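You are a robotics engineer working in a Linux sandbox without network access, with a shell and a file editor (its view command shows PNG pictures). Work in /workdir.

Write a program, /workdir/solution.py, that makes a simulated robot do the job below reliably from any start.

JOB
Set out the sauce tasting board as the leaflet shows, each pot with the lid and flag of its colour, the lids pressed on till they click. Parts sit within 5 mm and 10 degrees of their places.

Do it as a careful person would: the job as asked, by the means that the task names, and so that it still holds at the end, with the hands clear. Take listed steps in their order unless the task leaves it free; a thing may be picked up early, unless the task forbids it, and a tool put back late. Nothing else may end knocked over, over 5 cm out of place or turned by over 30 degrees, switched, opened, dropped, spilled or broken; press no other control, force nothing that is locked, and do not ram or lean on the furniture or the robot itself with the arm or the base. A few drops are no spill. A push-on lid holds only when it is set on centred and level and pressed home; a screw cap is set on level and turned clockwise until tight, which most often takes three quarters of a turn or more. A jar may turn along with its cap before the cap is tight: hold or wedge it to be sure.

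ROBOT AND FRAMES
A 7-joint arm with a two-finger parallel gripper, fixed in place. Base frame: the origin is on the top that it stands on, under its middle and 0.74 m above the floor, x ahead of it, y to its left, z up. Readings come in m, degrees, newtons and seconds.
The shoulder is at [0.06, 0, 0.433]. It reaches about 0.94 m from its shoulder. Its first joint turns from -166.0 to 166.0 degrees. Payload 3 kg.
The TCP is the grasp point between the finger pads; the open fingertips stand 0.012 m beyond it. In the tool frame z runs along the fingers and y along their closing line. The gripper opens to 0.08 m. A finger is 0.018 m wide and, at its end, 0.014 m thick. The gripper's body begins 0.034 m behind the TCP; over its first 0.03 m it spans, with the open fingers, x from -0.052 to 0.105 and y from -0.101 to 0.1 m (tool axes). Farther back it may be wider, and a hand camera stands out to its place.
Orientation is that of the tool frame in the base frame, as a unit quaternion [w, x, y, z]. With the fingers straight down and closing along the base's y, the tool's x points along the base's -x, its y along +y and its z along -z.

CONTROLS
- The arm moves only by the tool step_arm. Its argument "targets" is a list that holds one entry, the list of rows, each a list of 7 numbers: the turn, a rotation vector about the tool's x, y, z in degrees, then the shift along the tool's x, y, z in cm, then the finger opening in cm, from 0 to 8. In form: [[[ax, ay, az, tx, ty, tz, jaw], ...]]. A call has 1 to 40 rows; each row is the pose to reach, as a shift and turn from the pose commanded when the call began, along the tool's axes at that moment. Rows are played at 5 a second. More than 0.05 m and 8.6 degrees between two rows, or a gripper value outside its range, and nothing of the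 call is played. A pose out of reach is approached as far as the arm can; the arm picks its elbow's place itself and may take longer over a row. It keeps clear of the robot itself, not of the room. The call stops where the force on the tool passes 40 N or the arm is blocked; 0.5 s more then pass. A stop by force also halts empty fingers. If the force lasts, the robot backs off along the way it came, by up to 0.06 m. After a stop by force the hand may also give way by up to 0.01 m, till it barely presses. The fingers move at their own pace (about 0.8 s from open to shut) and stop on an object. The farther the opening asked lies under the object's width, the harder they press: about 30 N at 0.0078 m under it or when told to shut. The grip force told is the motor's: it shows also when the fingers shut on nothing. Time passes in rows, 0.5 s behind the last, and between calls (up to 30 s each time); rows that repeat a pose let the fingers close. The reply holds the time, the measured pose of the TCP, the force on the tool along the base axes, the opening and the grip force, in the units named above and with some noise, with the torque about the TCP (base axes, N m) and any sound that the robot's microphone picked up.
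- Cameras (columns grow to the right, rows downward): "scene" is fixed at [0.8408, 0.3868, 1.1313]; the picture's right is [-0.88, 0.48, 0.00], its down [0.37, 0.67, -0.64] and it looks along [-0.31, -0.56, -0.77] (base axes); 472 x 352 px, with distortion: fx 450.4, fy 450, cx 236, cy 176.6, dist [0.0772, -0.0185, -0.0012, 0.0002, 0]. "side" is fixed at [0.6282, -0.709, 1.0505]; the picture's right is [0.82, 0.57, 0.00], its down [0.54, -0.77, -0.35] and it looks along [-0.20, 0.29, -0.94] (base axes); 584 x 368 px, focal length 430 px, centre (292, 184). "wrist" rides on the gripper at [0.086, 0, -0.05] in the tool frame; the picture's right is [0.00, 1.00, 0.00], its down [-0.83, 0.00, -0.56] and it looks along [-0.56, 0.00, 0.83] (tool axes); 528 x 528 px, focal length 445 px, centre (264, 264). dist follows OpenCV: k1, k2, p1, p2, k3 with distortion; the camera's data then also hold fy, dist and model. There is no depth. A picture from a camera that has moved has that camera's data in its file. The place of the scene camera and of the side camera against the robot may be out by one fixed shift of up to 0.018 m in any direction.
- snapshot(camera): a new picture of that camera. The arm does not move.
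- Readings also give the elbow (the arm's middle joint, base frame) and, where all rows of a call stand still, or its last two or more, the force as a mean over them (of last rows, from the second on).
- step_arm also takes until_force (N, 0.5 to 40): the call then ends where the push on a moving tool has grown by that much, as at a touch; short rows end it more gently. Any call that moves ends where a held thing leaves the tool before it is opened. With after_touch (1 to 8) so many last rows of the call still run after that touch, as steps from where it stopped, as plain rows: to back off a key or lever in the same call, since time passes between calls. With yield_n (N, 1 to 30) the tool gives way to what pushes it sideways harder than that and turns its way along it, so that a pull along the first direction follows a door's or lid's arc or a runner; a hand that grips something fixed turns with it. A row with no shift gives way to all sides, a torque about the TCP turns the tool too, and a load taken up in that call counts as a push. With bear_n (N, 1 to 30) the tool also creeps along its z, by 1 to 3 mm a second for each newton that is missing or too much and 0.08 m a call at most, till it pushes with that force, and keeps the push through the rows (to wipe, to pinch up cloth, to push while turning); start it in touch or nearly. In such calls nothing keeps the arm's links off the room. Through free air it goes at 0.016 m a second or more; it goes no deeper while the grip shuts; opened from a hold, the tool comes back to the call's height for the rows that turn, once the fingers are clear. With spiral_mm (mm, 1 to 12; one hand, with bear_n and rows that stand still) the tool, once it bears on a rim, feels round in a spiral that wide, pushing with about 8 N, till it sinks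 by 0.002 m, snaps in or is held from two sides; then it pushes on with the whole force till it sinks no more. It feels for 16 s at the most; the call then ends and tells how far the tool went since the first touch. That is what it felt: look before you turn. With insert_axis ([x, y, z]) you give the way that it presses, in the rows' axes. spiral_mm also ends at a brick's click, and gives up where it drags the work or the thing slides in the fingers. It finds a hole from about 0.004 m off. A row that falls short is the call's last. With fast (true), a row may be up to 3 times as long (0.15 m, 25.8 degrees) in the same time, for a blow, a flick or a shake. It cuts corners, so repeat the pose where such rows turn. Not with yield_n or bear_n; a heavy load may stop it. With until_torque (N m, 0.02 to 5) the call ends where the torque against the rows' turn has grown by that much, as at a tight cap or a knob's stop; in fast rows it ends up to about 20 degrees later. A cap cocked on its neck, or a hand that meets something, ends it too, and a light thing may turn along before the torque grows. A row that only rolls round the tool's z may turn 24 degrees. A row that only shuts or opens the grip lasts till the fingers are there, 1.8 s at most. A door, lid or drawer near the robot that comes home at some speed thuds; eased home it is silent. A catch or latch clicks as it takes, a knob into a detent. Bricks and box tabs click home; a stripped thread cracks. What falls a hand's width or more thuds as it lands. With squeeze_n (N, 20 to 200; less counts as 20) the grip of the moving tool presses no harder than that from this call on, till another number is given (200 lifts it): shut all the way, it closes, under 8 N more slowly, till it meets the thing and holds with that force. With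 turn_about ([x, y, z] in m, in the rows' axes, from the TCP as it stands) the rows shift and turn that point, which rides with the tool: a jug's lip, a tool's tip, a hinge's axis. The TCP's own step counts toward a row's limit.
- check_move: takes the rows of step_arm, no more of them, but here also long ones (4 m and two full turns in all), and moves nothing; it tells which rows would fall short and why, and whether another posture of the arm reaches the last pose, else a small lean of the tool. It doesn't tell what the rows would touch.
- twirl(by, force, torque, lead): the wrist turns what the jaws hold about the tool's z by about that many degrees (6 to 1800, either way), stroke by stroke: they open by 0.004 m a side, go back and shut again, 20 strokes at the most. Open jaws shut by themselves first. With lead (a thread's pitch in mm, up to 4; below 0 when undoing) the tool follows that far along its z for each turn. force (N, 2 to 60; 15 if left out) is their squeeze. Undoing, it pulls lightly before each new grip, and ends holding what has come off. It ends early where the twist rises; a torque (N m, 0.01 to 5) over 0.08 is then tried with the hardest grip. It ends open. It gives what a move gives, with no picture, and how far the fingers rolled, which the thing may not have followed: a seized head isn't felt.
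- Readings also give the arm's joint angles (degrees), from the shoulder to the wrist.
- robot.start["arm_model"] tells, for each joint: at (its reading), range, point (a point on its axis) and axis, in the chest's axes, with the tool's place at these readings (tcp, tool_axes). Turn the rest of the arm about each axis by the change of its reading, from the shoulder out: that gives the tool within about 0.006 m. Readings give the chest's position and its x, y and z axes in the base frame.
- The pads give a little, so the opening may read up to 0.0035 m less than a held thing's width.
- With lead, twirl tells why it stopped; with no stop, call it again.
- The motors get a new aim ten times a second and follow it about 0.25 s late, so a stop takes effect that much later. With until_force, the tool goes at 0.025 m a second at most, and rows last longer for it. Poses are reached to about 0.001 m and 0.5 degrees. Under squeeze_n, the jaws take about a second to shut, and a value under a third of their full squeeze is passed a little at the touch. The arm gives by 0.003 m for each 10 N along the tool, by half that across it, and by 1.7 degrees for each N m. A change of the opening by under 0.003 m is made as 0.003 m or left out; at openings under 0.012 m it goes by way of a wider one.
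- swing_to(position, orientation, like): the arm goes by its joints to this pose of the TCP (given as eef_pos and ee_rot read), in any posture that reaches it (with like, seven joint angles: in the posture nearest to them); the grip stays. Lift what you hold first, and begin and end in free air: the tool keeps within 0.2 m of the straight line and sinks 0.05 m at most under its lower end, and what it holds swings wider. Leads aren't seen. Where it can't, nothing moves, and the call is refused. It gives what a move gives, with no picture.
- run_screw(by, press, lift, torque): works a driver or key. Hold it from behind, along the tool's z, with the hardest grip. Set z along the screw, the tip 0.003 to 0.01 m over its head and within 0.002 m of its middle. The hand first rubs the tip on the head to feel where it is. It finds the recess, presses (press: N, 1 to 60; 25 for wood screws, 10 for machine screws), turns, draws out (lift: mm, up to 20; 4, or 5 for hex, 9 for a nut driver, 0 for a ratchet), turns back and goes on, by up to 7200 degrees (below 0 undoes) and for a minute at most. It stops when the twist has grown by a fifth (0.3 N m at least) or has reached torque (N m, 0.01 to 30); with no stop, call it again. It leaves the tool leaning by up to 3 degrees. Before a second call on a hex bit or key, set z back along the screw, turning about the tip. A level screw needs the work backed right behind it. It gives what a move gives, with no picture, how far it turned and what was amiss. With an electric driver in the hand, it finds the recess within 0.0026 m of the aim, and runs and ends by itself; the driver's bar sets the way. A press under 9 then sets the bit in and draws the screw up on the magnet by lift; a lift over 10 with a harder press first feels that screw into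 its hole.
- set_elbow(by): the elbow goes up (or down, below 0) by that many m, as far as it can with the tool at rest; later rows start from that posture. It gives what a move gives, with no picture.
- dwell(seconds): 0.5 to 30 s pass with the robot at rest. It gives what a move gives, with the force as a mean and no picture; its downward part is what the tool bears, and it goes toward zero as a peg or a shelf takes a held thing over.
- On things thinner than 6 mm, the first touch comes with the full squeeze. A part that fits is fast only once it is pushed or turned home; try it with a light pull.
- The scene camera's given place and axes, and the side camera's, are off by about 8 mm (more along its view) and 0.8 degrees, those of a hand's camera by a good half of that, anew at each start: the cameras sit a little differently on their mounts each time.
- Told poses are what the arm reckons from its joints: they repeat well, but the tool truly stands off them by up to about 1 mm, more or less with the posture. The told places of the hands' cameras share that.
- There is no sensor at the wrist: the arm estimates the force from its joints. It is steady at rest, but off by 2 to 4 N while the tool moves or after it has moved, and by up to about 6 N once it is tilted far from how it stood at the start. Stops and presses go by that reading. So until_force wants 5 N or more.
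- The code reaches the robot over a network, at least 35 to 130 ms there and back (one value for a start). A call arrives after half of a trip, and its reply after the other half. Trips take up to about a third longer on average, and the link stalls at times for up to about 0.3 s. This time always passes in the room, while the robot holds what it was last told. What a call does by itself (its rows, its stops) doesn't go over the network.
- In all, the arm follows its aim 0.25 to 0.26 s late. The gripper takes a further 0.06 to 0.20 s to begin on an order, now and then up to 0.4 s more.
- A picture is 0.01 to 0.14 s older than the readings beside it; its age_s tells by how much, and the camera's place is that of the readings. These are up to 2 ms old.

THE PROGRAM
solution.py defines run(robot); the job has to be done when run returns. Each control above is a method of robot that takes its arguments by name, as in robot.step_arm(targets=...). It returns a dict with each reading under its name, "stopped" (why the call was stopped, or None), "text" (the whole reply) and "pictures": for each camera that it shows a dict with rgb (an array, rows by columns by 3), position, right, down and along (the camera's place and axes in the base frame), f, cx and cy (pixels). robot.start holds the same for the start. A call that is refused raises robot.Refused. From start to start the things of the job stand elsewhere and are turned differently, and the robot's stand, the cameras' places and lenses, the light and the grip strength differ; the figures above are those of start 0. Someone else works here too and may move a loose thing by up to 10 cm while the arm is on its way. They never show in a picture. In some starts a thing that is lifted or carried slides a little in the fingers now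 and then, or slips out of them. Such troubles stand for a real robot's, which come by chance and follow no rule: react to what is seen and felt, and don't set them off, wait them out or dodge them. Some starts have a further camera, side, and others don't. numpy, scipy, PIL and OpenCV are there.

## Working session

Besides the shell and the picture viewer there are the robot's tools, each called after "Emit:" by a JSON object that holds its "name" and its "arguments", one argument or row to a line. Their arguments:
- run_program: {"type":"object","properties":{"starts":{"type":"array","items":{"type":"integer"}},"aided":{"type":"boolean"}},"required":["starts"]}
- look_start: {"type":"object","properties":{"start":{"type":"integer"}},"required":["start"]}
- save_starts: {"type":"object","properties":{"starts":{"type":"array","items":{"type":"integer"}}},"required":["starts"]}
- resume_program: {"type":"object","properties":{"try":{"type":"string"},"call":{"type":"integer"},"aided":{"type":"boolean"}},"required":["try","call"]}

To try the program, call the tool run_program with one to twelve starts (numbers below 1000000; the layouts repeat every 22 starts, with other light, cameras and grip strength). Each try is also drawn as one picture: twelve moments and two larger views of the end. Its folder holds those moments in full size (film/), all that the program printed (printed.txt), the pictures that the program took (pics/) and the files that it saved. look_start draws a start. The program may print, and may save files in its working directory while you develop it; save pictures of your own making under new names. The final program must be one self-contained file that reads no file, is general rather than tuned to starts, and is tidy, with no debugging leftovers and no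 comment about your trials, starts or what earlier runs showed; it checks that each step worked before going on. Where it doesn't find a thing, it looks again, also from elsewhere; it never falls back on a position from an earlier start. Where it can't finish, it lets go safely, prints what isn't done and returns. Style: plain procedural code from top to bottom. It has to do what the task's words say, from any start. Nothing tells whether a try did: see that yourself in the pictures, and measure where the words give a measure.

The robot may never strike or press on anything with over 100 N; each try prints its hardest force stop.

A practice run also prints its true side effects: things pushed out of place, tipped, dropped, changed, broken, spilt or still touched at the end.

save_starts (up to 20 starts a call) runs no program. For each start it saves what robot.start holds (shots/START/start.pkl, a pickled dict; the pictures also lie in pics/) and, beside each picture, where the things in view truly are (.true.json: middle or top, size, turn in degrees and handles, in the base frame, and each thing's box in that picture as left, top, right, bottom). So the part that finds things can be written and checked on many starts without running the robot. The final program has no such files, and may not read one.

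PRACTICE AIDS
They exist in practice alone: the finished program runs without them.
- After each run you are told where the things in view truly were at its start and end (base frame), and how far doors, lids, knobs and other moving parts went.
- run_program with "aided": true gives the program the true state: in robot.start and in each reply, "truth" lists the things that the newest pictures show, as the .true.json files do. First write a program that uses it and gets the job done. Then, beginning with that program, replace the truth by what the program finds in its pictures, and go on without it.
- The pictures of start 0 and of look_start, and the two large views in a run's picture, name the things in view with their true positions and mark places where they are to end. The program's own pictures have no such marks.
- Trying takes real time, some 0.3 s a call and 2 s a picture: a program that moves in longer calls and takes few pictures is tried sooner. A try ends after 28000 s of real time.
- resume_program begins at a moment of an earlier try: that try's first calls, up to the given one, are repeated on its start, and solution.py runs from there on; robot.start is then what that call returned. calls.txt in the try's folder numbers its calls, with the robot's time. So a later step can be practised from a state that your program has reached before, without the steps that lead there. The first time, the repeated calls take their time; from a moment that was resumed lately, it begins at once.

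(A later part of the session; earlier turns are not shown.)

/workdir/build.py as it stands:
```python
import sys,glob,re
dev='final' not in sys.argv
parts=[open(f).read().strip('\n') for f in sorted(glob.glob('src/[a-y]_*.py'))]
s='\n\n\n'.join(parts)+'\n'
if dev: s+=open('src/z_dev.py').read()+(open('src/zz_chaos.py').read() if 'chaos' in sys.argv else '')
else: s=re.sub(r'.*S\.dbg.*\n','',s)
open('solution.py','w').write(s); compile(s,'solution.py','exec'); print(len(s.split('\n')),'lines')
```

Emit:
{"name": "run_program", "arguments": {
  "starts": [212,213,214,215,216,217,218,219,220,221,224,228]
}}

```text
start 212: the program ran to its end; ended at 904 s after 510 calls; force stops 0; side effects: fl cup0 on the floor; picture: runs/026_start212/film.png
truly, at the start (base frame, m): maple sauce pot middle [0.505, -0.728, 0.031], turned -15.0 degrees; yellow flag middle [0.49, -0.326, 0.05], turned 90.0 degrees; ginger sauce pot middle [0.308, -0.599, 0.031], turned 72.0 degrees; orange flag middle [0.49, -0.462, 0.05], turned 90.0 degrees; chilli sauce pot middle [0.513, -0.559, 0.031], turned 117.0 degrees; red flag middle [0.49, -0.258, 0.05], turned 90.0 degrees; herb sauce pot middle [0.236, -0.588, 0.031], turned 177.0 degrees; green flag middle [0.49, -0.394, 0.05], turned 90.0 degrees; celery cup middle [0.332, -0.799, 0.021], turned 23.0 degrees; carrot cup middle [0.233, -0.687, 0.055], turned -85.0 degrees; board handle middle [0.288, -0.12, 0.046], turned 90.0 degrees; board handle middle [0.288, -0.04, 0.046], turned 90.0 degrees; yellow pot lid middle [0.405, -0.123, 0.016], turned 90.0 degrees; orange pot lid middle [0.495, -0.123, 0.016], turned 90.0 degrees; red pot lid middle [0.407, 0.016, 0.016], turned -144.0 degrees; green pot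 lid middle [0.532, 0.014, 0.012], turned 36.0 degrees
truly, at the end (base frame, m): maple sauce pot middle [0.367, -0.468, 0.043], turned 158.0 degrees; yellow flag middle [0.319, -0.468, 0.062], turned -90.0 degrees; ginger sauce pot middle [0.367, -0.396, 0.043], turned 52.0 degrees; orange flag middle [0.319, -0.396, 0.062], turned 90.0 degrees; chilli sauce pot middle [0.367, -0.324, 0.043], turned 135.0 degrees; red flag middle [0.321, -0.324, 0.062], turned -90.0 degrees; herb sauce pot middle [0.367, -0.252, 0.043], turned -89.0 degrees; green flag middle [0.319, -0.252, 0.062], turned 90.0 degrees; celery cup middle [1.739, -0.181, -0.718], turned 45.0 degrees; carrot cup middle [0.276, -0.288, 0.067], turned -139.0 degrees; board handle middle [0.288, -0.12, 0.046], turned 90.0 degrees; board handle middle [0.288, -0.04, 0.046], turned 90.0 degrees; yellow pot lid middle [0.367, -0.468, 0.062], turned -157.0 degrees; orange pot lid middle [0.367, -0.396, 0.062], turned 18.0 degrees; red pot lid middle [0.367, -0.324, 0.062], turned 166.0 degrees; green pot lid middle [0.367, -0.252, 0.062], turned 76.0 degrees
The green cup slipped out of the fingers.
Not done: green cup, black handle, black handle

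start 213: the program ran to its end; ended at 781 s after 401 calls; force stops 0; side effects: none; picture: runs/026_start213/film.png
truly, at the start (base frame, m): maple sauce pot middle [0.453, -0.725, 0.031], turned 48.0 degrees; yellow flag middle [0.44, -0.326, 0.05], turned 90.0 degrees; ginger sauce pot middle [0.33, -0.69, 0.031], turned 124.0 degrees; orange flag middle [0.44, -0.462, 0.05], turned 90.0 degrees; chilli sauce pot middle [0.468, -0.526, 0.031], turned 94.0 degrees; red flag middle [0.44, -0.258, 0.05], turned 90.0 degrees; herb sauce pot middle [0.387, -0.6, 0.031], turned -138.0 degrees; green flag middle [0.44, -0.394, 0.05], turned 90.0 degrees; celery cup middle [0.254, -0.616, 0.055], turned -92.0 degrees; carrot cup middle [0.23, -0.723, 0.055], turned -173.0 degrees; board handle middle [0.238, -0.12, 0.046], turned 90.0 degrees; board handle middle [0.238, -0.04, 0.046], turned 90.0 degrees; yellow pot lid middle [0.355, -0.123, 0.016], turned 90.0 degrees; orange pot lid middle [0.445, -0.123, 0.016], turned 90.0 degrees; red pot lid middle [0.368, -0.009, 0.016], turned 120.0 degrees; green pot lid middle [0.488, -0.036, 0.016], turned -20.0 degrees
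truly, at the end (base frame, m): maple sauce pot middle [0.317, -0.469, 0.043], turned -71.0 degrees; yellow flag middle [0.267, -0.468, 0.062], turned -90.0 degrees; ginger sauce pot middle [0.317, -0.396, 0.043], turned 100.0 degrees; orange flag middle [0.268, -0.397, 0.062], turned 90.0 degrees; chilli sauce pot middle [0.318, -0.324, 0.043], turned 81.0 degrees; red flag middle [0.271, -0.324, 0.062], turned 90.0 degrees; herb sauce pot middle [0.317, -0.252, 0.043], turned -161.0 degrees; green flag middle [0.269, -0.252, 0.062], turned 90.0 degrees; celery cup middle [0.227, -0.433, 0.067], turned -55.0 degrees; carrot cup middle [0.227, -0.288, 0.067], turned -156.0 degrees; board handle middle [0.274, -0.516, 0.058], turned 90.0 degrees; board handle middle [0.276, -0.204, 0.058], turned 90.0 degrees; yellow pot lid middle [0.317, -0.469, 0.062], turned 18.0 degrees; orange pot lid middle [0.317, -0.396, 0.062], turned 12.0 degrees; red pot lid middle [0.318, -0.324, 0.062], turned -36.0 degrees; green pot lid middle [0.317, -0.252, 0.062], turned -74.0 degrees
The red flag slipped out of the fingers.
The board is set out.

start 214: the program ran to its end; ended at 860 s after 413 calls; force stops 0; side effects: none; picture: runs/026_start214/film.png
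truly, at the start (base frame, m): maple sauce pot middle [0.485, -0.72, 0.031], turned -77.0 degrees; yellow flag middle [0.44, -0.326, 0.05], turned 90.0 degrees; ginger sauce pot middle [0.345, -0.685, 0.031], turned 90.0 degrees; orange flag middle [0.44, -0.462, 0.05], turned 90.0 degrees; chilli sauce pot middle [0.524, -0.567, 0.022], turned -84.0 degrees; red flag middle [0.44, -0.258, 0.05], turned 90.0 degrees; herb sauce pot middle [0.236, -0.613, 0.031], turned 92.0 degrees; green flag middle [0.44, -0.394, 0.05], turned 90.0 degrees; celery cup middle [0.102, -0.698, 0.022], turned -95.0 degrees; carrot cup middle [0.375, -0.597, 0.055], turned -28.0 degrees; board handle middle [0.238, -0.12, 0.046], turned 90.0 degrees; board handle middle [0.238, -0.04, 0.046], turned 90.0 degrees; yellow pot lid middle [0.355, -0.123, 0.016], turned 90.0 degrees; orange pot lid middle [0.48, -0.113, 0.016], turned -1.0 degrees; red pot lid middle [0.367, 0.009, 0.016], turned 5.0 degrees; green pot lid middle [0.495, -0.027, 0.014], turned 71.0 degrees
truly, at the end (base frame, m): maple sauce pot middle [0.317, -0.468, 0.043], turned 55.0 degrees; yellow flag middle [0.271, -0.466, 0.062], turned -90.0 degrees; ginger sauce pot middle [0.317, -0.397, 0.043], turned 47.0 degrees; orange flag middle [0.27, -0.397, 0.062], turned 90.0 degrees; chilli sauce pot middle [0.316, -0.324, 0.043], turned -12.0 degrees; red flag middle [0.269, -0.325, 0.062], turned 90.0 degrees; herb sauce pot middle [0.317, -0.253, 0.043], turned 93.0 degrees; green flag middle [0.269, -0.253, 0.062], turned 90.0 degrees; celery cup middle [0.227, -0.432, 0.067], turned -152.0 degrees; carrot cup middle [0.227, -0.288, 0.067], turned -38.0 degrees; board handle middle [0.275, -0.516, 0.058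], turned 90.0 degrees; board handle middle [0.276, -0.204, 0.058], turned 90.0 degrees; yellow pot lid middle [0.317, -0.468, 0.062], turned -151.0 degrees; orange pot lid middle [0.317, -0.397, 0.062], turned -71.0 degrees; red pot lid middle [0.316, -0.324, 0.062], turned -43.0 degrees; green pot lid middle [0.317, -0.253, 0.062], turned -168.0 degrees
The board is set out.

start 215: the program ran to its end; ended at 699 s after 374 calls; force stops 0; side effects: none; picture: runs/026_start215/film.png
truly, at the start (base frame, m): maple sauce pot middle [0.393, -0.685, 0.031], turned -87.0 degrees; yellow flag middle [0.49, -0.326, 0.05], turned 90.0 degrees; ginger sauce pot middle [0.451, -0.529, 0.031], turned 98.0 degrees; orange flag middle [0.49, -0.462, 0.05], turned 90.0 degrees; chilli sauce pot middle [0.558, -0.367, 0.026], turned -16.0 degrees; red flag middle [0.49, -0.258, 0.05], turned 90.0 degrees; herb sauce pot middle [0.279, -0.693, 0.031], turned -99.0 degrees; green flag middle [0.49, -0.394, 0.05], turned 90.0 degrees; celery cup middle [0.29, -0.597, 0.055], turned 90.0 degrees; carrot cup middle [0.525, -0.585, 0.055], turned 120.0 degrees; board handle middle [0.288, -0.12, 0.046], turned 90.0 degrees; board handle middle [0.288, -0.04, 0.046], turned 90.0 degrees; yellow pot lid middle [0.386, -0.112, 0.016], turned 177.0 degrees; orange pot lid middle [0.534, -0.177, 0.016], turned -56.0 degrees; red pot lid middle [0.411, 0.031, 0.013], turned 116.0 degrees; green pot lid middle [0.518, 0.012, 0.014], turned -156.0 degrees
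truly, at the end (base frame, m): maple sauce pot middle [0.366, -0.468, 0.043], turned -95.0 degrees; yellow flag middle [0.319, -0.468, 0.062], turned -90.0 degrees; ginger sauce pot middle [0.367, -0.397, 0.043], turned 48.0 degrees; orange flag middle [0.319, -0.396, 0.062], turned 90.0 degrees; chilli sauce pot middle [0.366, -0.324, 0.043], turned 142.0 degrees; red flag middle [0.319, -0.324, 0.062], turned -90.0 degrees; herb sauce pot middle [0.367, -0.251, 0.043], turned -35.0 degrees; green flag middle [0.321, -0.252, 0.062], turned 90.0 degrees; celery cup middle [0.276, -0.432, 0.067], turned 127.0 degrees; carrot cup middle [0.278, -0.288, 0.067], turned -47.0 degrees; board handle middle [0.325, -0.204, 0.058], turned 90.0 degrees; board handle middle [0.324, -0.516, 0.058], turned -90.0 degrees; yellow pot lid middle [0.366, -0.468, 0.062], turned 94.0 degrees; orange pot lid middle [0.367, -0.397, 0.062], turned -112.0 degrees; red pot lid middle [0.366, -0.324, 0.062], turned 167.0 degrees; green pot lid middle [0.367, -0.251, 0.062], turned -131.0 degrees
The board is set out.

start 216: the program ran to its end; ended at 671 s after 359 calls; force stops 0; side effects: none; picture: runs/026_start216/film.png
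truly, at the start (base frame, m): maple sauce pot middle [0.41, -0.004, 0.031], turned -137.0 degrees; yellow flag middle [0.39, 0.324, 0.05], turned 90.0 degrees; ginger sauce pot middle [0.236, -0.063, 0.031], turned 74.0 degrees; orange flag middle [0.39, 0.188, 0.05], turned 90.0 degrees; chilli sauce pot middle [0.456, 0.158, 0.026], turned -63.0 degrees; red flag middle [0.39, 0.392, 0.05], turned 90.0 degrees; herb sauce pot middle [0.472, 0.258, 0.022], turned -88.0 degrees; green flag middle [0.39, 0.256, 0.05], turned 90.0 degrees; celery cup middle [0.215, 0.022, 0.055], turned -166.0 degrees; carrot cup middle [0.349, 0.174, 0.055], turned -6.0 degrees; board handle middle [0.188, 0.53, 0.046], turned 90.0 degrees; board handle middle [0.188, 0.61, 0.046], turned 90.0 degrees; yellow pot lid middle [0.32, 0.556, 0.016], turned 1.0 degrees; orange pot lid middle [0.447, 0.438, 0.014], turned 10.0 degrees; red pot lid middle [0.246, 0.682, 0.013], turned 156.0 degrees; green pot lid middle [0.366, 0.678, 0.014], turned 63.0 degrees
truly, at the end (base frame, m): maple sauce pot middle [0.267, 0.183, 0.043], turned -22.0 degrees; yellow flag middle [0.221, 0.185, 0.062], turned 90.0 degrees; ginger sauce pot middle [0.267, 0.255, 0.043], turned -167.0 degrees; orange flag middle [0.219, 0.254, 0.062], turned 90.0 degrees; chilli sauce pot middle [0.267, 0.327, 0.043], turned -147.0 degrees; red flag middle [0.219, 0.326, 0.062], turned 90.0 degrees; herb sauce pot middle [0.267, 0.398, 0.043], turned 91.0 degrees; green flag middle [0.218, 0.398, 0.062], turned 90.0 degrees; celery cup middle [0.177, 0.217, 0.067], turned -149.0 degrees; carrot cup middle [0.177, 0.362, 0.067], turned 54.0 degrees; board handle middle [0.225, 0.134, 0.058], turned -90.0 degrees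; board handle middle [0.226, 0.446, 0.058], turned 90.0 degrees; yellow pot lid middle [0.267, 0.183, 0.062], turned -120.0 degrees; orange pot lid middle [0.267, 0.255, 0.062], turned -116.0 degrees; red pot lid middle [0.267, 0.327, 0.062], turned -50.0 degrees; green pot lid middle [0.267, 0.398, 0.062], turned 57.0 degrees
The board is set out.

start 217: the program ran to its end; ended at 626 s after 347 calls; force stops 0; side effects: none; picture: runs/026_start217/film.png
truly, at the start (base frame, m): maple sauce pot middle [0.482, -0.691, 0.031], turned 156.0 degrees; yellow flag middle [0.44, -0.326, 0.05], turned 90.0 degrees; ginger sauce pot middle [0.482, -0.46, 0.031], turned 0.0 degrees; orange flag middle [0.44, -0.462, 0.05], turned 90.0 degrees; chilli sauce pot middle [0.295, -0.574, 0.031], turned 8.0 degrees; red flag middle [0.44, -0.258, 0.05], turned 90.0 degrees; herb sauce pot middle [0.337, -0.649, 0.031], turned 6.0 degrees; green flag middle [0.44, -0.394, 0.05], turned 90.0 degrees; celery cup middle [0.178, -0.665, 0.055], turned -158.0 degrees; carrot cup middle [0.317, -0.738, 0.055], turned -42.0 degrees; board handle middle [0.238, -0.12, 0.046], turned 90.0 degrees; board handle middle [0.238, -0.04, 0.046], turned 90.0 degrees; yellow pot lid middle [0.355, -0.123, 0.016], turned 90.0 degrees; orange pot lid middle [0.483, -0.153, 0.016], turned -71.0 degrees; red pot lid middle [0.503, 0.033, 0.011], turned 106.0 degrees; green pot lid middle [0.453, -0.068, 0.016], turned 14.0 degrees
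truly, at the end (base frame, m): maple sauce pot middle [0.317, -0.468, 0.043], turned 145.0 degrees; yellow flag middle [0.269, -0.468, 0.062], turned -90.0 degrees; ginger sauce pot middle [0.317, -0.397, 0.043], turned -42.0 degrees; orange flag middle [0.271, -0.396, 0.062], turned 90.0 degrees; chilli sauce pot middle [0.317, -0.325, 0.043], turned 52.0 degrees; red flag middle [0.268, -0.324, 0.062], turned 90.0 degrees; herb sauce pot middle [0.316, -0.252, 0.043], turned -68.0 degrees; green flag middle [0.269, -0.252, 0.062], turned 90.0 degrees; celery cup middle [0.227, -0.432, 0.067], turned -143.0 degrees; carrot cup middle [0.226, -0.288, 0.067], turned -152.0 degrees; board handle middle [0.275, -0.517, 0.058], turned -90.0 degrees; board handle middle [0.276, -0.205, 0.058], turned 90.0 degrees; yellow pot lid middle [0.317, -0.468, 0.062], turned -169.0 degrees; orange pot lid middle [0.317, -0.397, 0.062], turned -142.0 degrees; red pot lid middle [0.317, -0.325, 0.062], turned 18.0 degrees; green pot lid middle [0.316, -0.252, 0.062], turned -46.0 degrees
The board is set out.

start 218: the program ran to its end; ended at 747 s after 400 calls; force stops 0; side effects: none; picture: runs/026_start218/film.png
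truly, at the start (base frame, m): maple sauce pot middle [0.532, -0.703, 0.031], turned -69.0 degrees; yellow flag middle [0.49, -0.326, 0.05], turned 90.0 degrees; ginger sauce pot middle [0.439, -0.72, 0.031], turned -73.0 degrees; orange flag middle [0.49, -0.462, 0.05], turned 90.0 degrees; chilli sauce pot middle [0.492, -0.534, 0.031], turned 49.0 degrees; red flag middle [0.49, -0.258, 0.05], turned 90.0 degrees; herb sauce pot middle [0.272, -0.577, 0.031], turned 14.0 degrees; green flag middle [0.49, -0.394, 0.05], turned 90.0 degrees; celery cup middle [0.294, -0.785, 0.021], turned -20.0 degrees; carrot cup middle [0.171, -0.682, 0.021], turned 69.0 degrees; board handle middle [0.288, -0.12, 0.046], turned 90.0 degrees; board handle middle [0.288, -0.04, 0.046], turned 90.0 degrees; yellow pot lid middle [0.429, -0.141, 0.016], turned -72.0 degrees; orange pot lid middle [0.526, -0.148, 0.016], turned -81.0 degrees; red pot lid middle [0.405, -0.033, 0.016], turned 90.0 degrees; green pot lid middle [0.487, 0.034, 0.013], turned -81.0 degrees
truly, at the end (base frame, m): maple sauce pot middle [0.367, -0.467, 0.043], turned 32.0 degrees; yellow flag middle [0.317, -0.468, 0.062], turned -90.0 degrees; ginger sauce pot middle [0.367, -0.396, 0.043], turned -46.0 degrees; orange flag middle [0.319, -0.397, 0.062], turned 90.0 degrees; chilli sauce pot middle [0.367, -0.324, 0.043], turned 61.0 degrees; red flag middle [0.319, -0.324, 0.062], turned -90.0 degrees; herb sauce pot middle [0.367, -0.252, 0.043], turned 53.0 degrees; green flag middle [0.317, -0.252, 0.062], turned 90.0 degrees; celery cup middle [0.276, -0.432, 0.067], turned 167.0 degrees; carrot cup middle [0.277, -0.288, 0.067], turned 179.0 degrees; board handle middle [0.326, -0.205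, 0.058], turned 90.0 degrees; board handle middle [0.325, -0.517, 0.058], turned -90.0 degrees; yellow pot lid middle [0.367, -0.467, 0.062], turned -46.0 degrees; orange pot lid middle [0.367, -0.396, 0.062], turned -132.0 degrees; red pot lid middle [0.367, -0.324, 0.062], turned -123.0 degrees; green pot lid middle [0.367, -0.252, 0.062], turned -72.0 degrees
The board is set out.

start 219: the program ran to its end; ended at 713 s after 382 calls; force stops 0; side effects: none; picture: runs/026_start219/film.png
truly, at the start (base frame, m): maple sauce pot middle [0.433, -0.736, 0.031], turned 60.0 degrees; yellow flag middle [0.49, -0.376, 0.05], turned 90.0 degrees; ginger sauce pot middle [0.315, -0.736, 0.031], turned -11.0 degrees; orange flag middle [0.49, -0.512, 0.05], turned 90.0 degrees; chilli sauce pot middle [0.578, -0.415, 0.022], turned 94.0 degrees; red flag middle [0.49, -0.308, 0.05], turned 90.0 degrees; herb sauce pot middle [0.285, -0.631, 0.031], turned 33.0 degrees; green flag middle [0.49, -0.444, 0.05], turned 90.0 degrees; celery cup middle [0.164, -0.755, 0.021], turned -100.0 degrees; carrot cup middle [0.472, -0.59, 0.055], turned 85.0 degrees; board handle middle [0.288, -0.17, 0.046], turned 90.0 degrees; board handle middle [0.288, -0.09, 0.046], turned 90.0 degrees; yellow pot lid middle [0.551, -0.25, 0.013], turned 87.0 degrees; orange pot lid middle [0.55, -0.144, 0.013], turned 95.0 degrees; red pot lid middle [0.423, -0.187, 0.016], turned -90.0 degrees; green pot lid middle [0.485, -0.037, 0.016], turned -14.0 degrees
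truly, at the end (base frame, m): maple sauce pot middle [0.366, -0.518, 0.043], turned -87.0 degrees; yellow flag middle [0.318, -0.519, 0.062], turned -90.0 degrees; ginger sauce pot middle [0.367, -0.447, 0.043], turned 6.0 degrees; orange flag middle [0.319, -0.447, 0.062], turned -90.0 degrees; chilli sauce pot middle [0.367, -0.374, 0.043], turned -73.0 degrees; red flag middle [0.319, -0.374, 0.062], turned -90.0 degrees; herb sauce pot middle [0.367, -0.303, 0.043], turned 57.0 degrees; green flag middle [0.319, -0.303, 0.062], turned -90.0 degrees; celery cup middle [0.277, -0.483, 0.067], turned -146.0 degrees; carrot cup middle [0.278, -0.338, 0.067], turned -62.0 degrees; board handle middle [0.325, -0.254, 0.058], turned 90.0 degrees; board handle middle [0.325, -0.567, 0.058], turned -90.0 degrees; yellow pot lid middle [0.366, -0.518, 0.062], turned 49.0 degrees; orange pot lid middle [0.367, -0.447, 0.062], turned 59.0 degrees; red pot lid middle [0.367, -0.374, 0.062], turned -146.0 degrees; green pot lid middle [0.367, -0.303, 0.062], turned -19.0 degrees
The board is set out.

start 220: the program ran to its end; ended at 723 s after 393 calls; force stops 0; side effects: none; picture: runs/026_start220/film.png
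truly, at the start (base frame, m): maple sauce pot middle [0.464, -0.655, 0.031], turned 17.0 degrees; yellow flag middle [0.44, -0.326, 0.05], turned 90.0 degrees; ginger sauce pot middle [0.379, -0.736, 0.031], turned 34.0 degrees; orange flag middle [0.44, -0.462, 0.05], turned 90.0 degrees; chilli sauce pot middle [0.505, -0.358, 0.027], turned 142.0 degrees; red flag middle [0.44, -0.258, 0.05], turned 90.0 degrees; herb sauce pot middle [0.345, -0.597, 0.031], turned 90.0 degrees; green flag middle [0.44, -0.394, 0.05], turned 90.0 degrees; celery cup middle [0.18, -0.792, 0.021], turned -160.0 degrees; carrot cup middle [0.209, -0.673, 0.055], turned 3.0 degrees; board handle middle [0.238, -0.12, 0.046], turned 90.0 degrees; board handle middle [0.238, -0.04, 0.046], turned 90.0 degrees; yellow pot lid middle [0.447, -0.154, 0.016], turned -176.0 degrees; orange pot lid middle [0.495, -0.268, 0.014], turned 157.0 degrees; red pot lid middle [0.304, 0.023, 0.015], turned 1.0 degrees; green pot lid middle [0.47, 0.027, 0.013], turned -78.0 degrees
truly, at the end (base frame, m): maple sauce pot middle [0.316, -0.469, 0.043], turned 16.0 degrees; yellow flag middle [0.27, -0.469, 0.062], turned -90.0 degrees; ginger sauce pot middle [0.316, -0.398, 0.043], turned 36.0 degrees; orange flag middle [0.266, -0.397, 0.062], turned 90.0 degrees; chilli sauce pot middle [0.316, -0.325, 0.043], turned -65.0 degrees; red flag middle [0.268, -0.325, 0.062], turned 90.0 degrees; herb sauce pot middle [0.316, -0.254, 0.043], turned 79.0 degrees; green flag middle [0.27, -0.256, 0.062], turned 90.0 degrees; celery cup middle [0.226, -0.433, 0.067], turned 133.0 degrees; carrot cup middle [0.226, -0.289, 0.067], turned 18.0 degrees; board handle middle [0.274, -0.205, 0.058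], turned 90.0 degrees; board handle middle [0.274, -0.517, 0.058], turned -90.0 degrees; yellow pot lid middle [0.316, -0.469, 0.062], turned 104.0 degrees; orange pot lid middle [0.316, -0.398, 0.062], turned -50.0 degrees; red pot lid middle [0.316, -0.325, 0.062], turned -63.0 degrees; green pot lid middle [0.316, -0.254, 0.062], turned -27.0 degrees
The green cup slipped out of the fingers.
The board is set out.

start 221: the program ran to its end; ended at 697 s after 364 calls; force stops 0; side effects: none; picture: runs/026_start221/film.png
truly, at the start (base frame, m): maple sauce pot middle [0.523, -0.676, 0.022], turned -77.0 degrees; yellow flag middle [0.44, -0.326, 0.05], turned 90.0 degrees; ginger sauce pot middle [0.322, -0.688, 0.031], turned 162.0 degrees; orange flag middle [0.44, -0.462, 0.05], turned 90.0 degrees; chilli sauce pot middle [0.506, -0.508, 0.026], turned 121.0 degrees; red flag middle [0.44, -0.258, 0.05], turned 90.0 degrees; herb sauce pot middle [0.408, -0.604, 0.031], turned -5.0 degrees; green flag middle [0.44, -0.394, 0.05], turned 90.0 degrees; celery cup middle [0.423, -0.529, 0.055], turned -8.0 degrees; carrot cup middle [0.204, -0.663, 0.055], turned -166.0 degrees; board handle middle [0.238, -0.12, 0.046], turned 90.0 degrees; board handle middle [0.238, -0.04, 0.046], turned 90.0 degrees; yellow pot lid middle [0.355, -0.123, 0.016], turned 90.0 degrees; orange pot lid middle [0.506, -0.221, 0.012], turned 36.0 degrees; red pot lid middle [0.403, 0.013, 0.016], turned -109.0 degrees; green pot lid middle [0.485, 0.028, 0.012], turned -1.0 degrees
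truly, at the end (base frame, m): maple sauce pot middle [0.316, -0.468, 0.043], turned 22.0 degrees; yellow flag middle [0.271, -0.468, 0.062], turned -90.0 degrees; ginger sauce pot middle [0.316, -0.397, 0.043], turned -169.0 degrees; orange flag middle [0.27, -0.396, 0.062], turned 90.0 degrees; chilli sauce pot middle [0.316, -0.324, 0.043], turned -69.0 degrees; red flag middle [0.269, -0.324, 0.062], turned 90.0 degrees; herb sauce pot middle [0.317, -0.252, 0.043], turned 84.0 degrees; green flag middle [0.268, -0.252, 0.062], turned 90.0 degrees; celery cup middle [0.227, -0.432, 0.067], turned 7.0 degrees; carrot cup middle [0.226, -0.288, 0.067], turned 138.0 degrees; board handle middle [0.274, -0.516, 0.058], turned -90.0 degrees; board handle middle [0.275, -0.204, 0.058], turned 90.0 degrees; yellow pot lid middle [0.316, -0.468, 0.062], turned 20.0 degrees; orange pot lid middle [0.316, -0.397, 0.062], turned 18.0 degrees; red pot lid middle [0.316, -0.324, 0.062], turned -166.0 degrees; green pot lid middle [0.317, -0.252, 0.062], turned 58.0 degrees
The board is set out.

start 224: the program ran to its end; ended at 824 s after 414 calls; force stops 0; side effects: none; picture: runs/026_start224/film.png
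truly, at the start (base frame, m): maple sauce pot middle [0.513, -0.707, 0.031], turned 42.0 degrees; yellow flag middle [0.49, -0.326, 0.05], turned 90.0 degrees; ginger sauce pot middle [0.364, -0.737, 0.031], turned -113.0 degrees; orange flag middle [0.49, -0.462, 0.05], turned 90.0 degrees; chilli sauce pot middle [0.556, -0.466, 0.026], turned -70.0 degrees; red flag middle [0.49, -0.258, 0.05], turned 90.0 degrees; herb sauce pot middle [0.558, -0.298, 0.026], turned 22.0 degrees; green flag middle [0.49, -0.394, 0.05], turned 90.0 degrees; celery cup middle [0.376, -0.585, 0.055], turned 137.0 degrees; carrot cup middle [0.17, -0.722, 0.022], turned 84.0 degrees; board handle middle [0.288, -0.12, 0.046], turned 90.0 degrees; board handle middle [0.288, -0.04, 0.046], turned 90.0 degrees; yellow pot lid middle [0.405, -0.123, 0.016], turned 90.0 degrees; orange pot lid middle [0.543, -0.122, 0.015], turned 106.0 degrees; red pot lid middle [0.39, -0.034, 0.016], turned 21.0 degrees; green pot lid middle [0.55, 0.001, 0.012], turned -20.0 degrees
truly, at the end (base frame, m): maple sauce pot middle [0.367, -0.467, 0.043], turned 159.0 degrees; yellow flag middle [0.319, -0.467, 0.062], turned -90.0 degrees; ginger sauce pot middle [0.368, -0.395, 0.043], turned -119.0 degrees; orange flag middle [0.321, -0.396, 0.062], turned 90.0 degrees; chilli sauce pot middle [0.367, -0.323, 0.043], turned 100.0 degrees; red flag middle [0.318, -0.323, 0.062], turned -90.0 degrees; herb sauce pot middle [0.367, -0.251, 0.043], turned -163.0 degrees; green flag middle [0.321, -0.251, 0.062], turned 90.0 degrees; celery cup middle [0.277, -0.432, 0.067], turned 145.0 degrees; carrot cup middle [0.277, -0.288, 0.067], turned 28.0 degrees; board handle middle [0.325, -0.203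, 0.058], turned 90.0 degrees; board handle middle [0.326, -0.515, 0.058], turned 90.0 degrees; yellow pot lid middle [0.367, -0.467, 0.062], turned -139.0 degrees; orange pot lid middle [0.368, -0.395, 0.062], turned 69.0 degrees; red pot lid middle [0.367, -0.323, 0.062], turned -86.0 degrees; green pot lid middle [0.367, -0.251, 0.062], turned 62.0 degrees
The board is set out.

start 228: the program ran to its end; ended at 1546 s after 760 calls; force stops 0; side effects: none; picture: runs/026_start228/film.png
truly, at the start (base frame, m): maple sauce pot middle [0.74, 0.522, 0.031], turned -80.0 degrees; yellow flag middle [0.376, 0.49, 0.05], turned 180.0 degrees; ginger sauce pot middle [0.72, 0.231, 0.031], turned 86.0 degrees; orange flag middle [0.512, 0.49, 0.05], turned 180.0 degrees; chilli sauce pot middle [0.619, 0.501, 0.031], turned -92.0 degrees; red flag middle [0.308, 0.49, 0.05], turned 180.0 degrees; herb sauce pot middle [0.666, 0.435, 0.031], turned 1.0 degrees; green flag middle [0.444, 0.49, 0.05], turned 180.0 degrees; celery cup middle [0.752, 0.43, 0.055], turned -12.0 degrees; carrot cup middle [0.838, 0.337, 0.022], turned 104.0 degrees; board handle middle [0.17, 0.288, 0.046], turned 180.0 degrees; board handle middle [0.09, 0.288, 0.046], turned 180.0 degrees; yellow pot lid middle [0.173, 0.405, 0.016], turned 180.0 degrees; orange pot lid middle [0.198, 0.542, 0.015], turned 136.0 degrees; red pot lid middle [0.074, 0.399, 0.016], turned -46.0 degrees; green pot lid middle [0.054, 0.501, 0.016], turned -150.0 degrees
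truly, at the end (base frame, m): maple sauce pot middle [0.518, 0.367, 0.043], turned 51.0 degrees; yellow flag middle [0.518, 0.319, 0.062], turned 0.0 degrees; ginger sauce pot middle [0.446, 0.367, 0.043], turned 110.0 degrees; orange flag middle [0.446, 0.32, 0.062], turned 0.0 degrees; chilli sauce pot middle [0.374, 0.366, 0.043], turned -142.0 degrees; red flag middle [0.374, 0.319, 0.062], turned -180.0 degrees; herb sauce pot middle [0.303, 0.367, 0.043], turned -36.0 degrees; green flag middle [0.302, 0.319, 0.062], turned 0.0 degrees; celery cup middle [0.483, 0.276, 0.067], turned -7.0 degrees; carrot cup middle [0.862, -0.027, 0.022], turned 45.0 degrees; board handle middle [0.17, 0.288, 0.046], turned -180.0 degrees; board handle middle [0.09, 0.288, 0.046], turned -180.0 degrees; yellow pot lid middle [0.518, 0.367, 0.062], turned -64.0 degrees; orange pot lid middle [0.446, 0.367, 0.062], turned 91.0 degrees; red pot lid middle [0.374, 0.366, 0.062], turned 86.0 degrees; green pot lid middle [0.303, 0.367, 0.062], turned -152.0 degrees
The orange cup slipped out of the fingers.
Not done: orange cup, black handle, black handle
```

```bash
cd /workdir; for r in 212 220 228; do echo $r; grep -n -i -E "left|stop|thud" runs/026_start$r/calls.txt | head -5; done; tail -3 runs/026_start212/calls.txt; ls runs/026_start212; python3 build.py
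```

```text
212
220
228
508 889.7 s snapshot
509 899.4 s check_move
510 903.5 s step_arm
calls.txt
film
film.png
pics
printed.txt
solution.py
1684 lines
```

View /workdir/runs/026_start212/film.png

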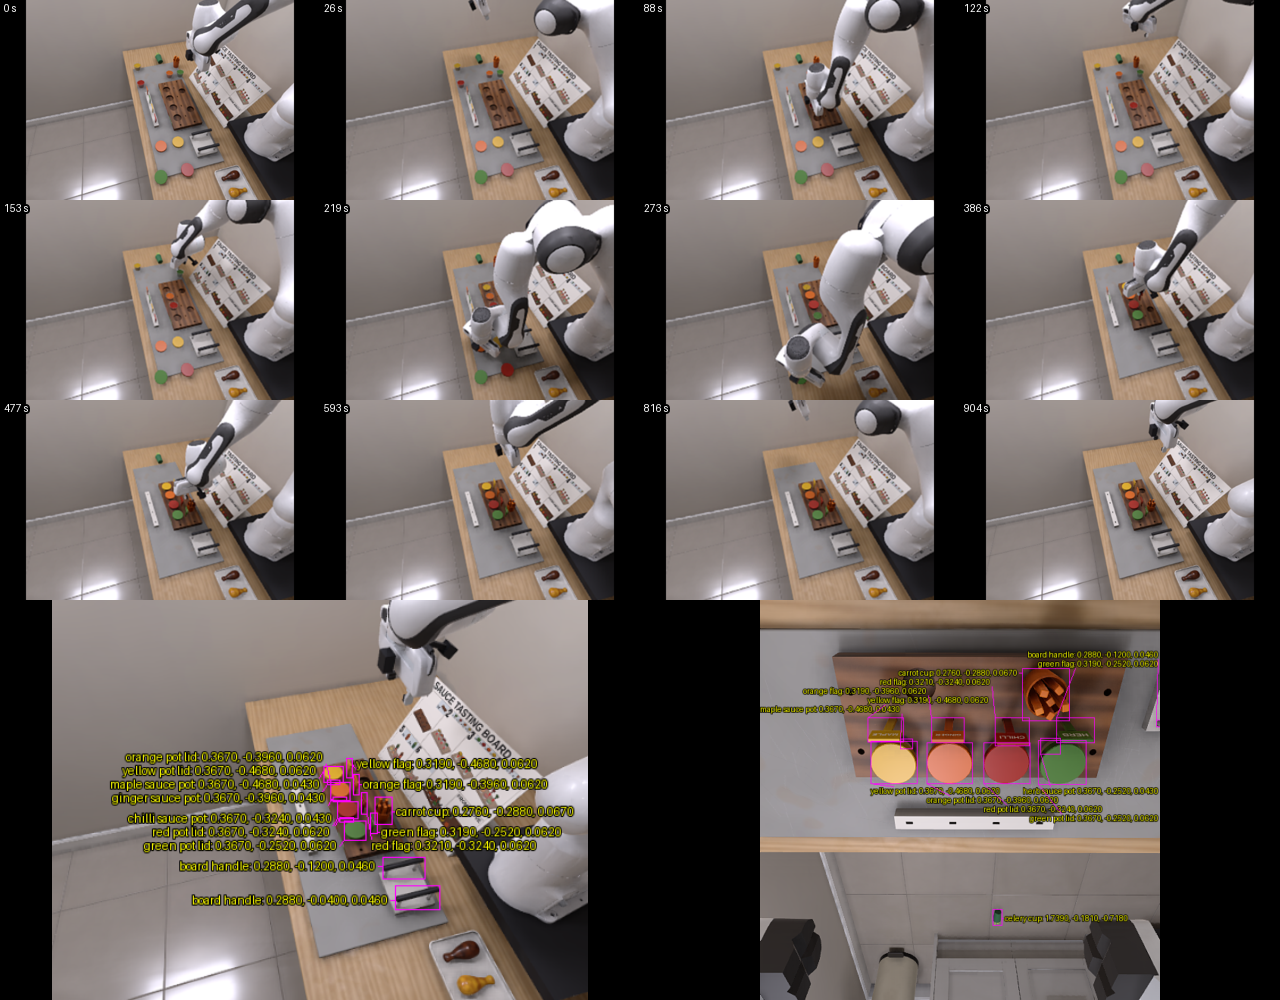

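Emit:
{"name": "run_program", "arguments": {
  "starts": [212,220,228,234,250,242],
  "aided": true
}}

```text
start 212: the program ran to its end; ended at 684 s after 375 calls; force stops 0; side effects: none; picture: runs/027_start212/film.png
truly, at the start (base frame, m): maple sauce pot middle [0.505, -0.728, 0.031], turned -15.0 degrees; yellow flag middle [0.49, -0.326, 0.05], turned 90.0 degrees; ginger sauce pot middle [0.308, -0.599, 0.031], turned 72.0 degrees; orange flag middle [0.49, -0.462, 0.05], turned 90.0 degrees; chilli sauce pot middle [0.513, -0.559, 0.031], turned 117.0 degrees; red flag middle [0.49, -0.258, 0.05], turned 90.0 degrees; herb sauce pot middle [0.236, -0.588, 0.031], turned 177.0 degrees; green flag middle [0.49, -0.394, 0.05], turned 90.0 degrees; celery cup middle [0.332, -0.799, 0.021], turned 23.0 degrees; carrot cup middle [0.233, -0.687, 0.055], turned -85.0 degrees; board handle middle [0.288, -0.12, 0.046], turned 90.0 degrees; board handle middle [0.288, -0.04, 0.046], turned 90.0 degrees; yellow pot lid middle [0.405, -0.123, 0.016], turned 90.0 degrees; orange pot lid middle [0.495, -0.123, 0.016], turned 90.0 degrees; red pot lid middle [0.407, 0.016, 0.016], turned -144.0 degrees; green pot lid middle [0.532, 0.014, 0.012], turned 36.0 degrees
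truly, at the end (base frame, m): maple sauce pot middle [0.365, -0.469, 0.043], turned 140.0 degrees; yellow flag middle [0.318, -0.468, 0.062], turned -90.0 degrees; ginger sauce pot middle [0.367, -0.397, 0.043], turned 33.0 degrees; orange flag middle [0.316, -0.396, 0.062], turned 90.0 degrees; chilli sauce pot middle [0.366, -0.324, 0.043], turned 140.0 degrees; red flag middle [0.319, -0.324, 0.062], turned -90.0 degrees; herb sauce pot middle [0.367, -0.253, 0.043], turned -95.0 degrees; green flag middle [0.318, -0.253, 0.062], turned 90.0 degrees; celery cup middle [0.276, -0.432, 0.067], turned -82.0 degrees; carrot cup middle [0.277, -0.289, 0.067], turned -139.0 degrees; board handle middle [0.325, -0.205, 0.058], turned 90.0 degrees; board handle middle [0.323, -0.516, 0.058], turned -90.0 degrees; yellow pot lid middle [0.365, -0.469, 0.062], turned -149.0 degrees; orange pot lid middle [0.367, -0.397, 0.062], turned 23.0 degrees; red pot lid middle [0.366, -0.324, 0.062], turned 169.0 degrees; green pot lid middle [0.367, -0.253, 0.062], turned 77.0 degrees
The board is set out.

start 220: the program ran to its end; ended at 1127 s after 558 calls; force stops 0; side effects: none; picture: runs/027_start220/film.png
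truly, at the start (base frame, m): maple sauce pot middle [0.464, -0.655, 0.031], turned 17.0 degrees; yellow flag middle [0.44, -0.326, 0.05], turned 90.0 degrees; ginger sauce pot middle [0.379, -0.736, 0.031], turned 34.0 degrees; orange flag middle [0.44, -0.462, 0.05], turned 90.0 degrees; chilli sauce pot middle [0.505, -0.358, 0.027], turned 142.0 degrees; red flag middle [0.44, -0.258, 0.05], turned 90.0 degrees; herb sauce pot middle [0.345, -0.597, 0.031], turned 90.0 degrees; green flag middle [0.44, -0.394, 0.05], turned 90.0 degrees; celery cup middle [0.18, -0.792, 0.021], turned -160.0 degrees; carrot cup middle [0.209, -0.673, 0.055], turned 3.0 degrees; board handle middle [0.238, -0.12, 0.046], turned 90.0 degrees; board handle middle [0.238, -0.04, 0.046], turned 90.0 degrees; yellow pot lid middle [0.447, -0.154, 0.016], turned -176.0 degrees; orange pot lid middle [0.495, -0.268, 0.014], turned 157.0 degrees; red pot lid middle [0.304, 0.023, 0.015], turned 1.0 degrees; green pot lid middle [0.47, 0.027, 0.013], turned -78.0 degrees
truly, at the end (base frame, m): maple sauce pot middle [0.317, -0.468, 0.043], turned 19.0 degrees; yellow flag middle [0.271, -0.468, 0.062], turned -90.0 degrees; ginger sauce pot middle [0.317, -0.396, 0.043], turned 32.0 degrees; orange flag middle [0.269, -0.397, 0.062], turned 90.0 degrees; chilli sauce pot middle [0.317, -0.325, 0.043], turned -47.0 degrees; red flag middle [0.269, -0.324, 0.062], turned 90.0 degrees; herb sauce pot middle [0.318, -0.252, 0.043], turned 79.0 degrees; green flag middle [0.269, -0.252, 0.062], turned 90.0 degrees; celery cup middle [0.227, -0.433, 0.067], turned -3.0 degrees; carrot cup middle [0.228, -0.289, 0.067], turned -51.0 degrees; board handle middle [0.276, -0.204, 0.058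], turned 90.0 degrees; board handle middle [0.275, -0.516, 0.058], turned -90.0 degrees; yellow pot lid middle [0.317, -0.468, 0.062], turned 112.0 degrees; orange pot lid middle [0.317, -0.396, 0.062], turned -52.0 degrees; red pot lid middle [0.317, -0.325, 0.062], turned -141.0 degrees; green pot lid middle [0.318, -0.252, 0.062], turned -35.0 degrees
The green cup slipped out of the fingers.
The green cup slipped out of the fingers.
The board is set out.

start 228: the program ran to its end; ended at 782 s after 408 calls; force stops 0; side effects: none; picture: runs/027_start228/film.png
truly, at the start (base frame, m): maple sauce pot middle [0.74, 0.522, 0.031], turned -80.0 degrees; yellow flag middle [0.376, 0.49, 0.05], turned 180.0 degrees; ginger sauce pot middle [0.72, 0.231, 0.031], turned 86.0 degrees; orange flag middle [0.512, 0.49, 0.05], turned 180.0 degrees; chilli sauce pot middle [0.619, 0.501, 0.031], turned -92.0 degrees; red flag middle [0.308, 0.49, 0.05], turned 180.0 degrees; herb sauce pot middle [0.666, 0.435, 0.031], turned 1.0 degrees; green flag middle [0.444, 0.49, 0.05], turned 180.0 degrees; celery cup middle [0.752, 0.43, 0.055], turned -12.0 degrees; carrot cup middle [0.838, 0.337, 0.022], turned 104.0 degrees; board handle middle [0.17, 0.288, 0.046], turned 180.0 degrees; board handle middle [0.09, 0.288, 0.046], turned 180.0 degrees; yellow pot lid middle [0.173, 0.405, 0.016], turned 180.0 degrees; orange pot lid middle [0.198, 0.542, 0.015], turned 136.0 degrees; red pot lid middle [0.074, 0.399, 0.016], turned -46.0 degrees; green pot lid middle [0.054, 0.501, 0.016], turned -150.0 degrees
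truly, at the end (base frame, m): maple sauce pot middle [0.518, 0.367, 0.043], turned 151.0 degrees; yellow flag middle [0.518, 0.319, 0.062], turned 0.0 degrees; ginger sauce pot middle [0.446, 0.367, 0.043], turned 111.0 degrees; orange flag middle [0.446, 0.321, 0.062], turned 0.0 degrees; chilli sauce pot middle [0.374, 0.368, 0.043], turned -99.0 degrees; red flag middle [0.374, 0.319, 0.062], turned -180.0 degrees; herb sauce pot middle [0.303, 0.367, 0.043], turned -1.0 degrees; green flag middle [0.302, 0.319, 0.062], turned 0.0 degrees; celery cup middle [0.482, 0.276, 0.067], turned -7.0 degrees; carrot cup middle [0.337, 0.277, 0.067], turned 122.0 degrees; board handle middle [0.254, 0.326, 0.058], turned -180.0 degrees; board handle middle [0.566, 0.325, 0.058], turned 0.0 degrees; yellow pot lid middle [0.518, 0.367, 0.062], turned -53.0 degrees; orange pot lid middle [0.446, 0.367, 0.062], turned 87.0 degrees; red pot lid middle [0.374, 0.368, 0.062], turned 86.0 degrees; green pot lid middle [0.303, 0.367, 0.062], turned -159.0 degrees
The yellow pot slipped out of the fingers.
The orange cup slipped out of the fingers.
The board is set out.

start 234: the program ran to its end; ended at 668 s after 361 calls; force stops 0; side effects: none; picture: runs/027_start234/film.png
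truly, at the start (base frame, m): maple sauce pot middle [0.505, -0.728, 0.031], turned -15.0 degrees; yellow flag middle [0.49, -0.326, 0.05], turned 90.0 degrees; ginger sauce pot middle [0.308, -0.599, 0.031], turned 72.0 degrees; orange flag middle [0.49, -0.462, 0.05], turned 90.0 degrees; chilli sauce pot middle [0.513, -0.559, 0.031], turned 117.0 degrees; red flag middle [0.49, -0.258, 0.05], turned 90.0 degrees; herb sauce pot middle [0.236, -0.588, 0.031], turned 177.0 degrees; green flag middle [0.49, -0.394, 0.05], turned 90.0 degrees; celery cup middle [0.332, -0.799, 0.021], turned 23.0 degrees; carrot cup middle [0.233, -0.687, 0.055], turned -85.0 degrees; board handle middle [0.288, -0.12, 0.046], turned 90.0 degrees; board handle middle [0.288, -0.04, 0.046], turned 90.0 degrees; yellow pot lid middle [0.405, -0.123, 0.016], turned 90.0 degrees; orange pot lid middle [0.495, -0.123, 0.016], turned 90.0 degrees; red pot lid middle [0.407, 0.016, 0.016], turned -144.0 degrees; green pot lid middle [0.532, 0.014, 0.012], turned 36.0 degrees
truly, at the end (base frame, m): maple sauce pot middle [0.367, -0.469, 0.043], turned 128.0 degrees; yellow flag middle [0.319, -0.468, 0.062], turned -90.0 degrees; ginger sauce pot middle [0.367, -0.396, 0.043], turned 32.0 degrees; orange flag middle [0.319, -0.397, 0.062], turned 90.0 degrees; chilli sauce pot middle [0.367, -0.325, 0.043], turned 141.0 degrees; red flag middle [0.321, -0.324, 0.062], turned -90.0 degrees; herb sauce pot middle [0.367, -0.252, 0.043], turned -89.0 degrees; green flag middle [0.321, -0.253, 0.062], turned 90.0 degrees; celery cup middle [0.277, -0.432, 0.067], turned -52.0 degrees; carrot cup middle [0.276, -0.288, 0.067], turned -52.0 degrees; board handle middle [0.325, -0.204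, 0.058], turned 90.0 degrees; board handle middle [0.324, -0.517, 0.058], turned -90.0 degrees; yellow pot lid middle [0.367, -0.469, 0.062], turned -140.0 degrees; orange pot lid middle [0.367, -0.396, 0.062], turned 33.0 degrees; red pot lid middle [0.367, -0.325, 0.062], turned 158.0 degrees; green pot lid middle [0.367, -0.252, 0.062], turned 76.0 degrees
The board is set out.

start 250: the program ran to its end; ended at 742 s after 383 calls; force stops 0; side effects: none; picture: runs/027_start250/film.png
truly, at the start (base frame, m): maple sauce pot middle [0.74, 0.522, 0.031], turned -80.0 degrees; yellow flag middle [0.376, 0.49, 0.05], turned 180.0 degrees; ginger sauce pot middle [0.72, 0.231, 0.031], turned 86.0 degrees; orange flag middle [0.512, 0.49, 0.05], turned 180.0 degrees; chilli sauce pot middle [0.619, 0.501, 0.031], turned -92.0 degrees; red flag middle [0.308, 0.49, 0.05], turned 180.0 degrees; herb sauce pot middle [0.666, 0.435, 0.031], turned 1.0 degrees; green flag middle [0.444, 0.49, 0.05], turned 180.0 degrees; celery cup middle [0.752, 0.43, 0.055], turned -12.0 degrees; carrot cup middle [0.838, 0.337, 0.022], turned 104.0 degrees; board handle middle [0.17, 0.288, 0.046], turned 180.0 degrees; board handle middle [0.09, 0.288, 0.046], turned 180.0 degrees; yellow pot lid middle [0.173, 0.405, 0.016], turned 180.0 degrees; orange pot lid middle [0.198, 0.542, 0.015], turned 136.0 degrees; red pot lid middle [0.074, 0.399, 0.016], turned -46.0 degrees; green pot lid middle [0.054, 0.501, 0.016], turned -150.0 degrees
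truly, at the end (base frame, m): maple sauce pot middle [0.517, 0.367, 0.043], turned 144.0 degrees; yellow flag middle [0.518, 0.321, 0.062], turned 0.0 degrees; ginger sauce pot middle [0.447, 0.367, 0.043], turned 117.0 degrees; orange flag middle [0.446, 0.319, 0.062], turned 0.0 degrees; chilli sauce pot middle [0.374, 0.367, 0.043], turned -27.0 degrees; red flag middle [0.374, 0.321, 0.062], turned -180.0 degrees; herb sauce pot middle [0.302, 0.367, 0.043], turned 97.0 degrees; green flag middle [0.302, 0.321, 0.062], turned 0.0 degrees; celery cup middle [0.482, 0.277, 0.067], turned -6.0 degrees; carrot cup middle [0.338, 0.278, 0.067], turned 65.0 degrees; board handle middle [0.254, 0.326, 0.058], turned -180.0 degrees; board handle middle [0.566, 0.325, 0.058], turned 0.0 degrees; yellow pot lid middle [0.517, 0.367, 0.062], turned -68.0 degrees; orange pot lid middle [0.447, 0.367, 0.062], turned 95.0 degrees; red pot lid middle [0.374, 0.367, 0.062], turned 85.0 degrees; green pot lid middle [0.302, 0.367, 0.062], turned -164.0 degrees
The board is set out.

start 242: the program ran to its end; ended at 705 s after 374 calls; force stops 0; side effects: none; picture: runs/027_start242/film.png
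truly, at the start (base frame, m): maple sauce pot middle [0.464, -0.655, 0.031], turned 17.0 degrees; yellow flag middle [0.44, -0.326, 0.05], turned 90.0 degrees; ginger sauce pot middle [0.379, -0.736, 0.031], turned 34.0 degrees; orange flag middle [0.44, -0.462, 0.05], turned 90.0 degrees; chilli sauce pot middle [0.505, -0.358, 0.027], turned 142.0 degrees; red flag middle [0.44, -0.258, 0.05], turned 90.0 degrees; herb sauce pot middle [0.345, -0.597, 0.031], turned 90.0 degrees; green flag middle [0.44, -0.394, 0.05], turned 90.0 degrees; celery cup middle [0.18, -0.792, 0.021], turned -160.0 degrees; carrot cup middle [0.209, -0.673, 0.055], turned 3.0 degrees; board handle middle [0.238, -0.12, 0.046], turned 90.0 degrees; board handle middle [0.238, -0.04, 0.046], turned 90.0 degrees; yellow pot lid middle [0.447, -0.154, 0.016], turned -176.0 degrees; orange pot lid middle [0.495, -0.268, 0.014], turned 157.0 degrees; red pot lid middle [0.304, 0.023, 0.015], turned 1.0 degrees; green pot lid middle [0.47, 0.027, 0.013], turned -78.0 degrees
truly, at the end (base frame, m): maple sauce pot middle [0.317, -0.468, 0.043], turned 16.0 degrees; yellow flag middle [0.269, -0.468, 0.062], turned -90.0 degrees; ginger sauce pot middle [0.317, -0.397, 0.043], turned 31.0 degrees; orange flag middle [0.271, -0.397, 0.062], turned 90.0 degrees; chilli sauce pot middle [0.317, -0.325, 0.043], turned -71.0 degrees; red flag middle [0.269, -0.324, 0.062], turned 90.0 degrees; herb sauce pot middle [0.316, -0.252, 0.043], turned 74.0 degrees; green flag middle [0.271, -0.252, 0.062], turned 90.0 degrees; celery cup middle [0.227, -0.432, 0.067], turned 135.0 degrees; carrot cup middle [0.228, -0.288, 0.067], turned -54.0 degrees; board handle middle [0.276, -0.204, 0.058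], turned 90.0 degrees; board handle middle [0.274, -0.516, 0.058], turned -90.0 degrees; yellow pot lid middle [0.317, -0.468, 0.062], turned 101.0 degrees; orange pot lid middle [0.317, -0.397, 0.062], turned -51.0 degrees; red pot lid middle [0.317, -0.325, 0.062], turned -154.0 degrees; green pot lid middle [0.316, -0.252, 0.062], turned -42.0 degrees
The board is set out.
```

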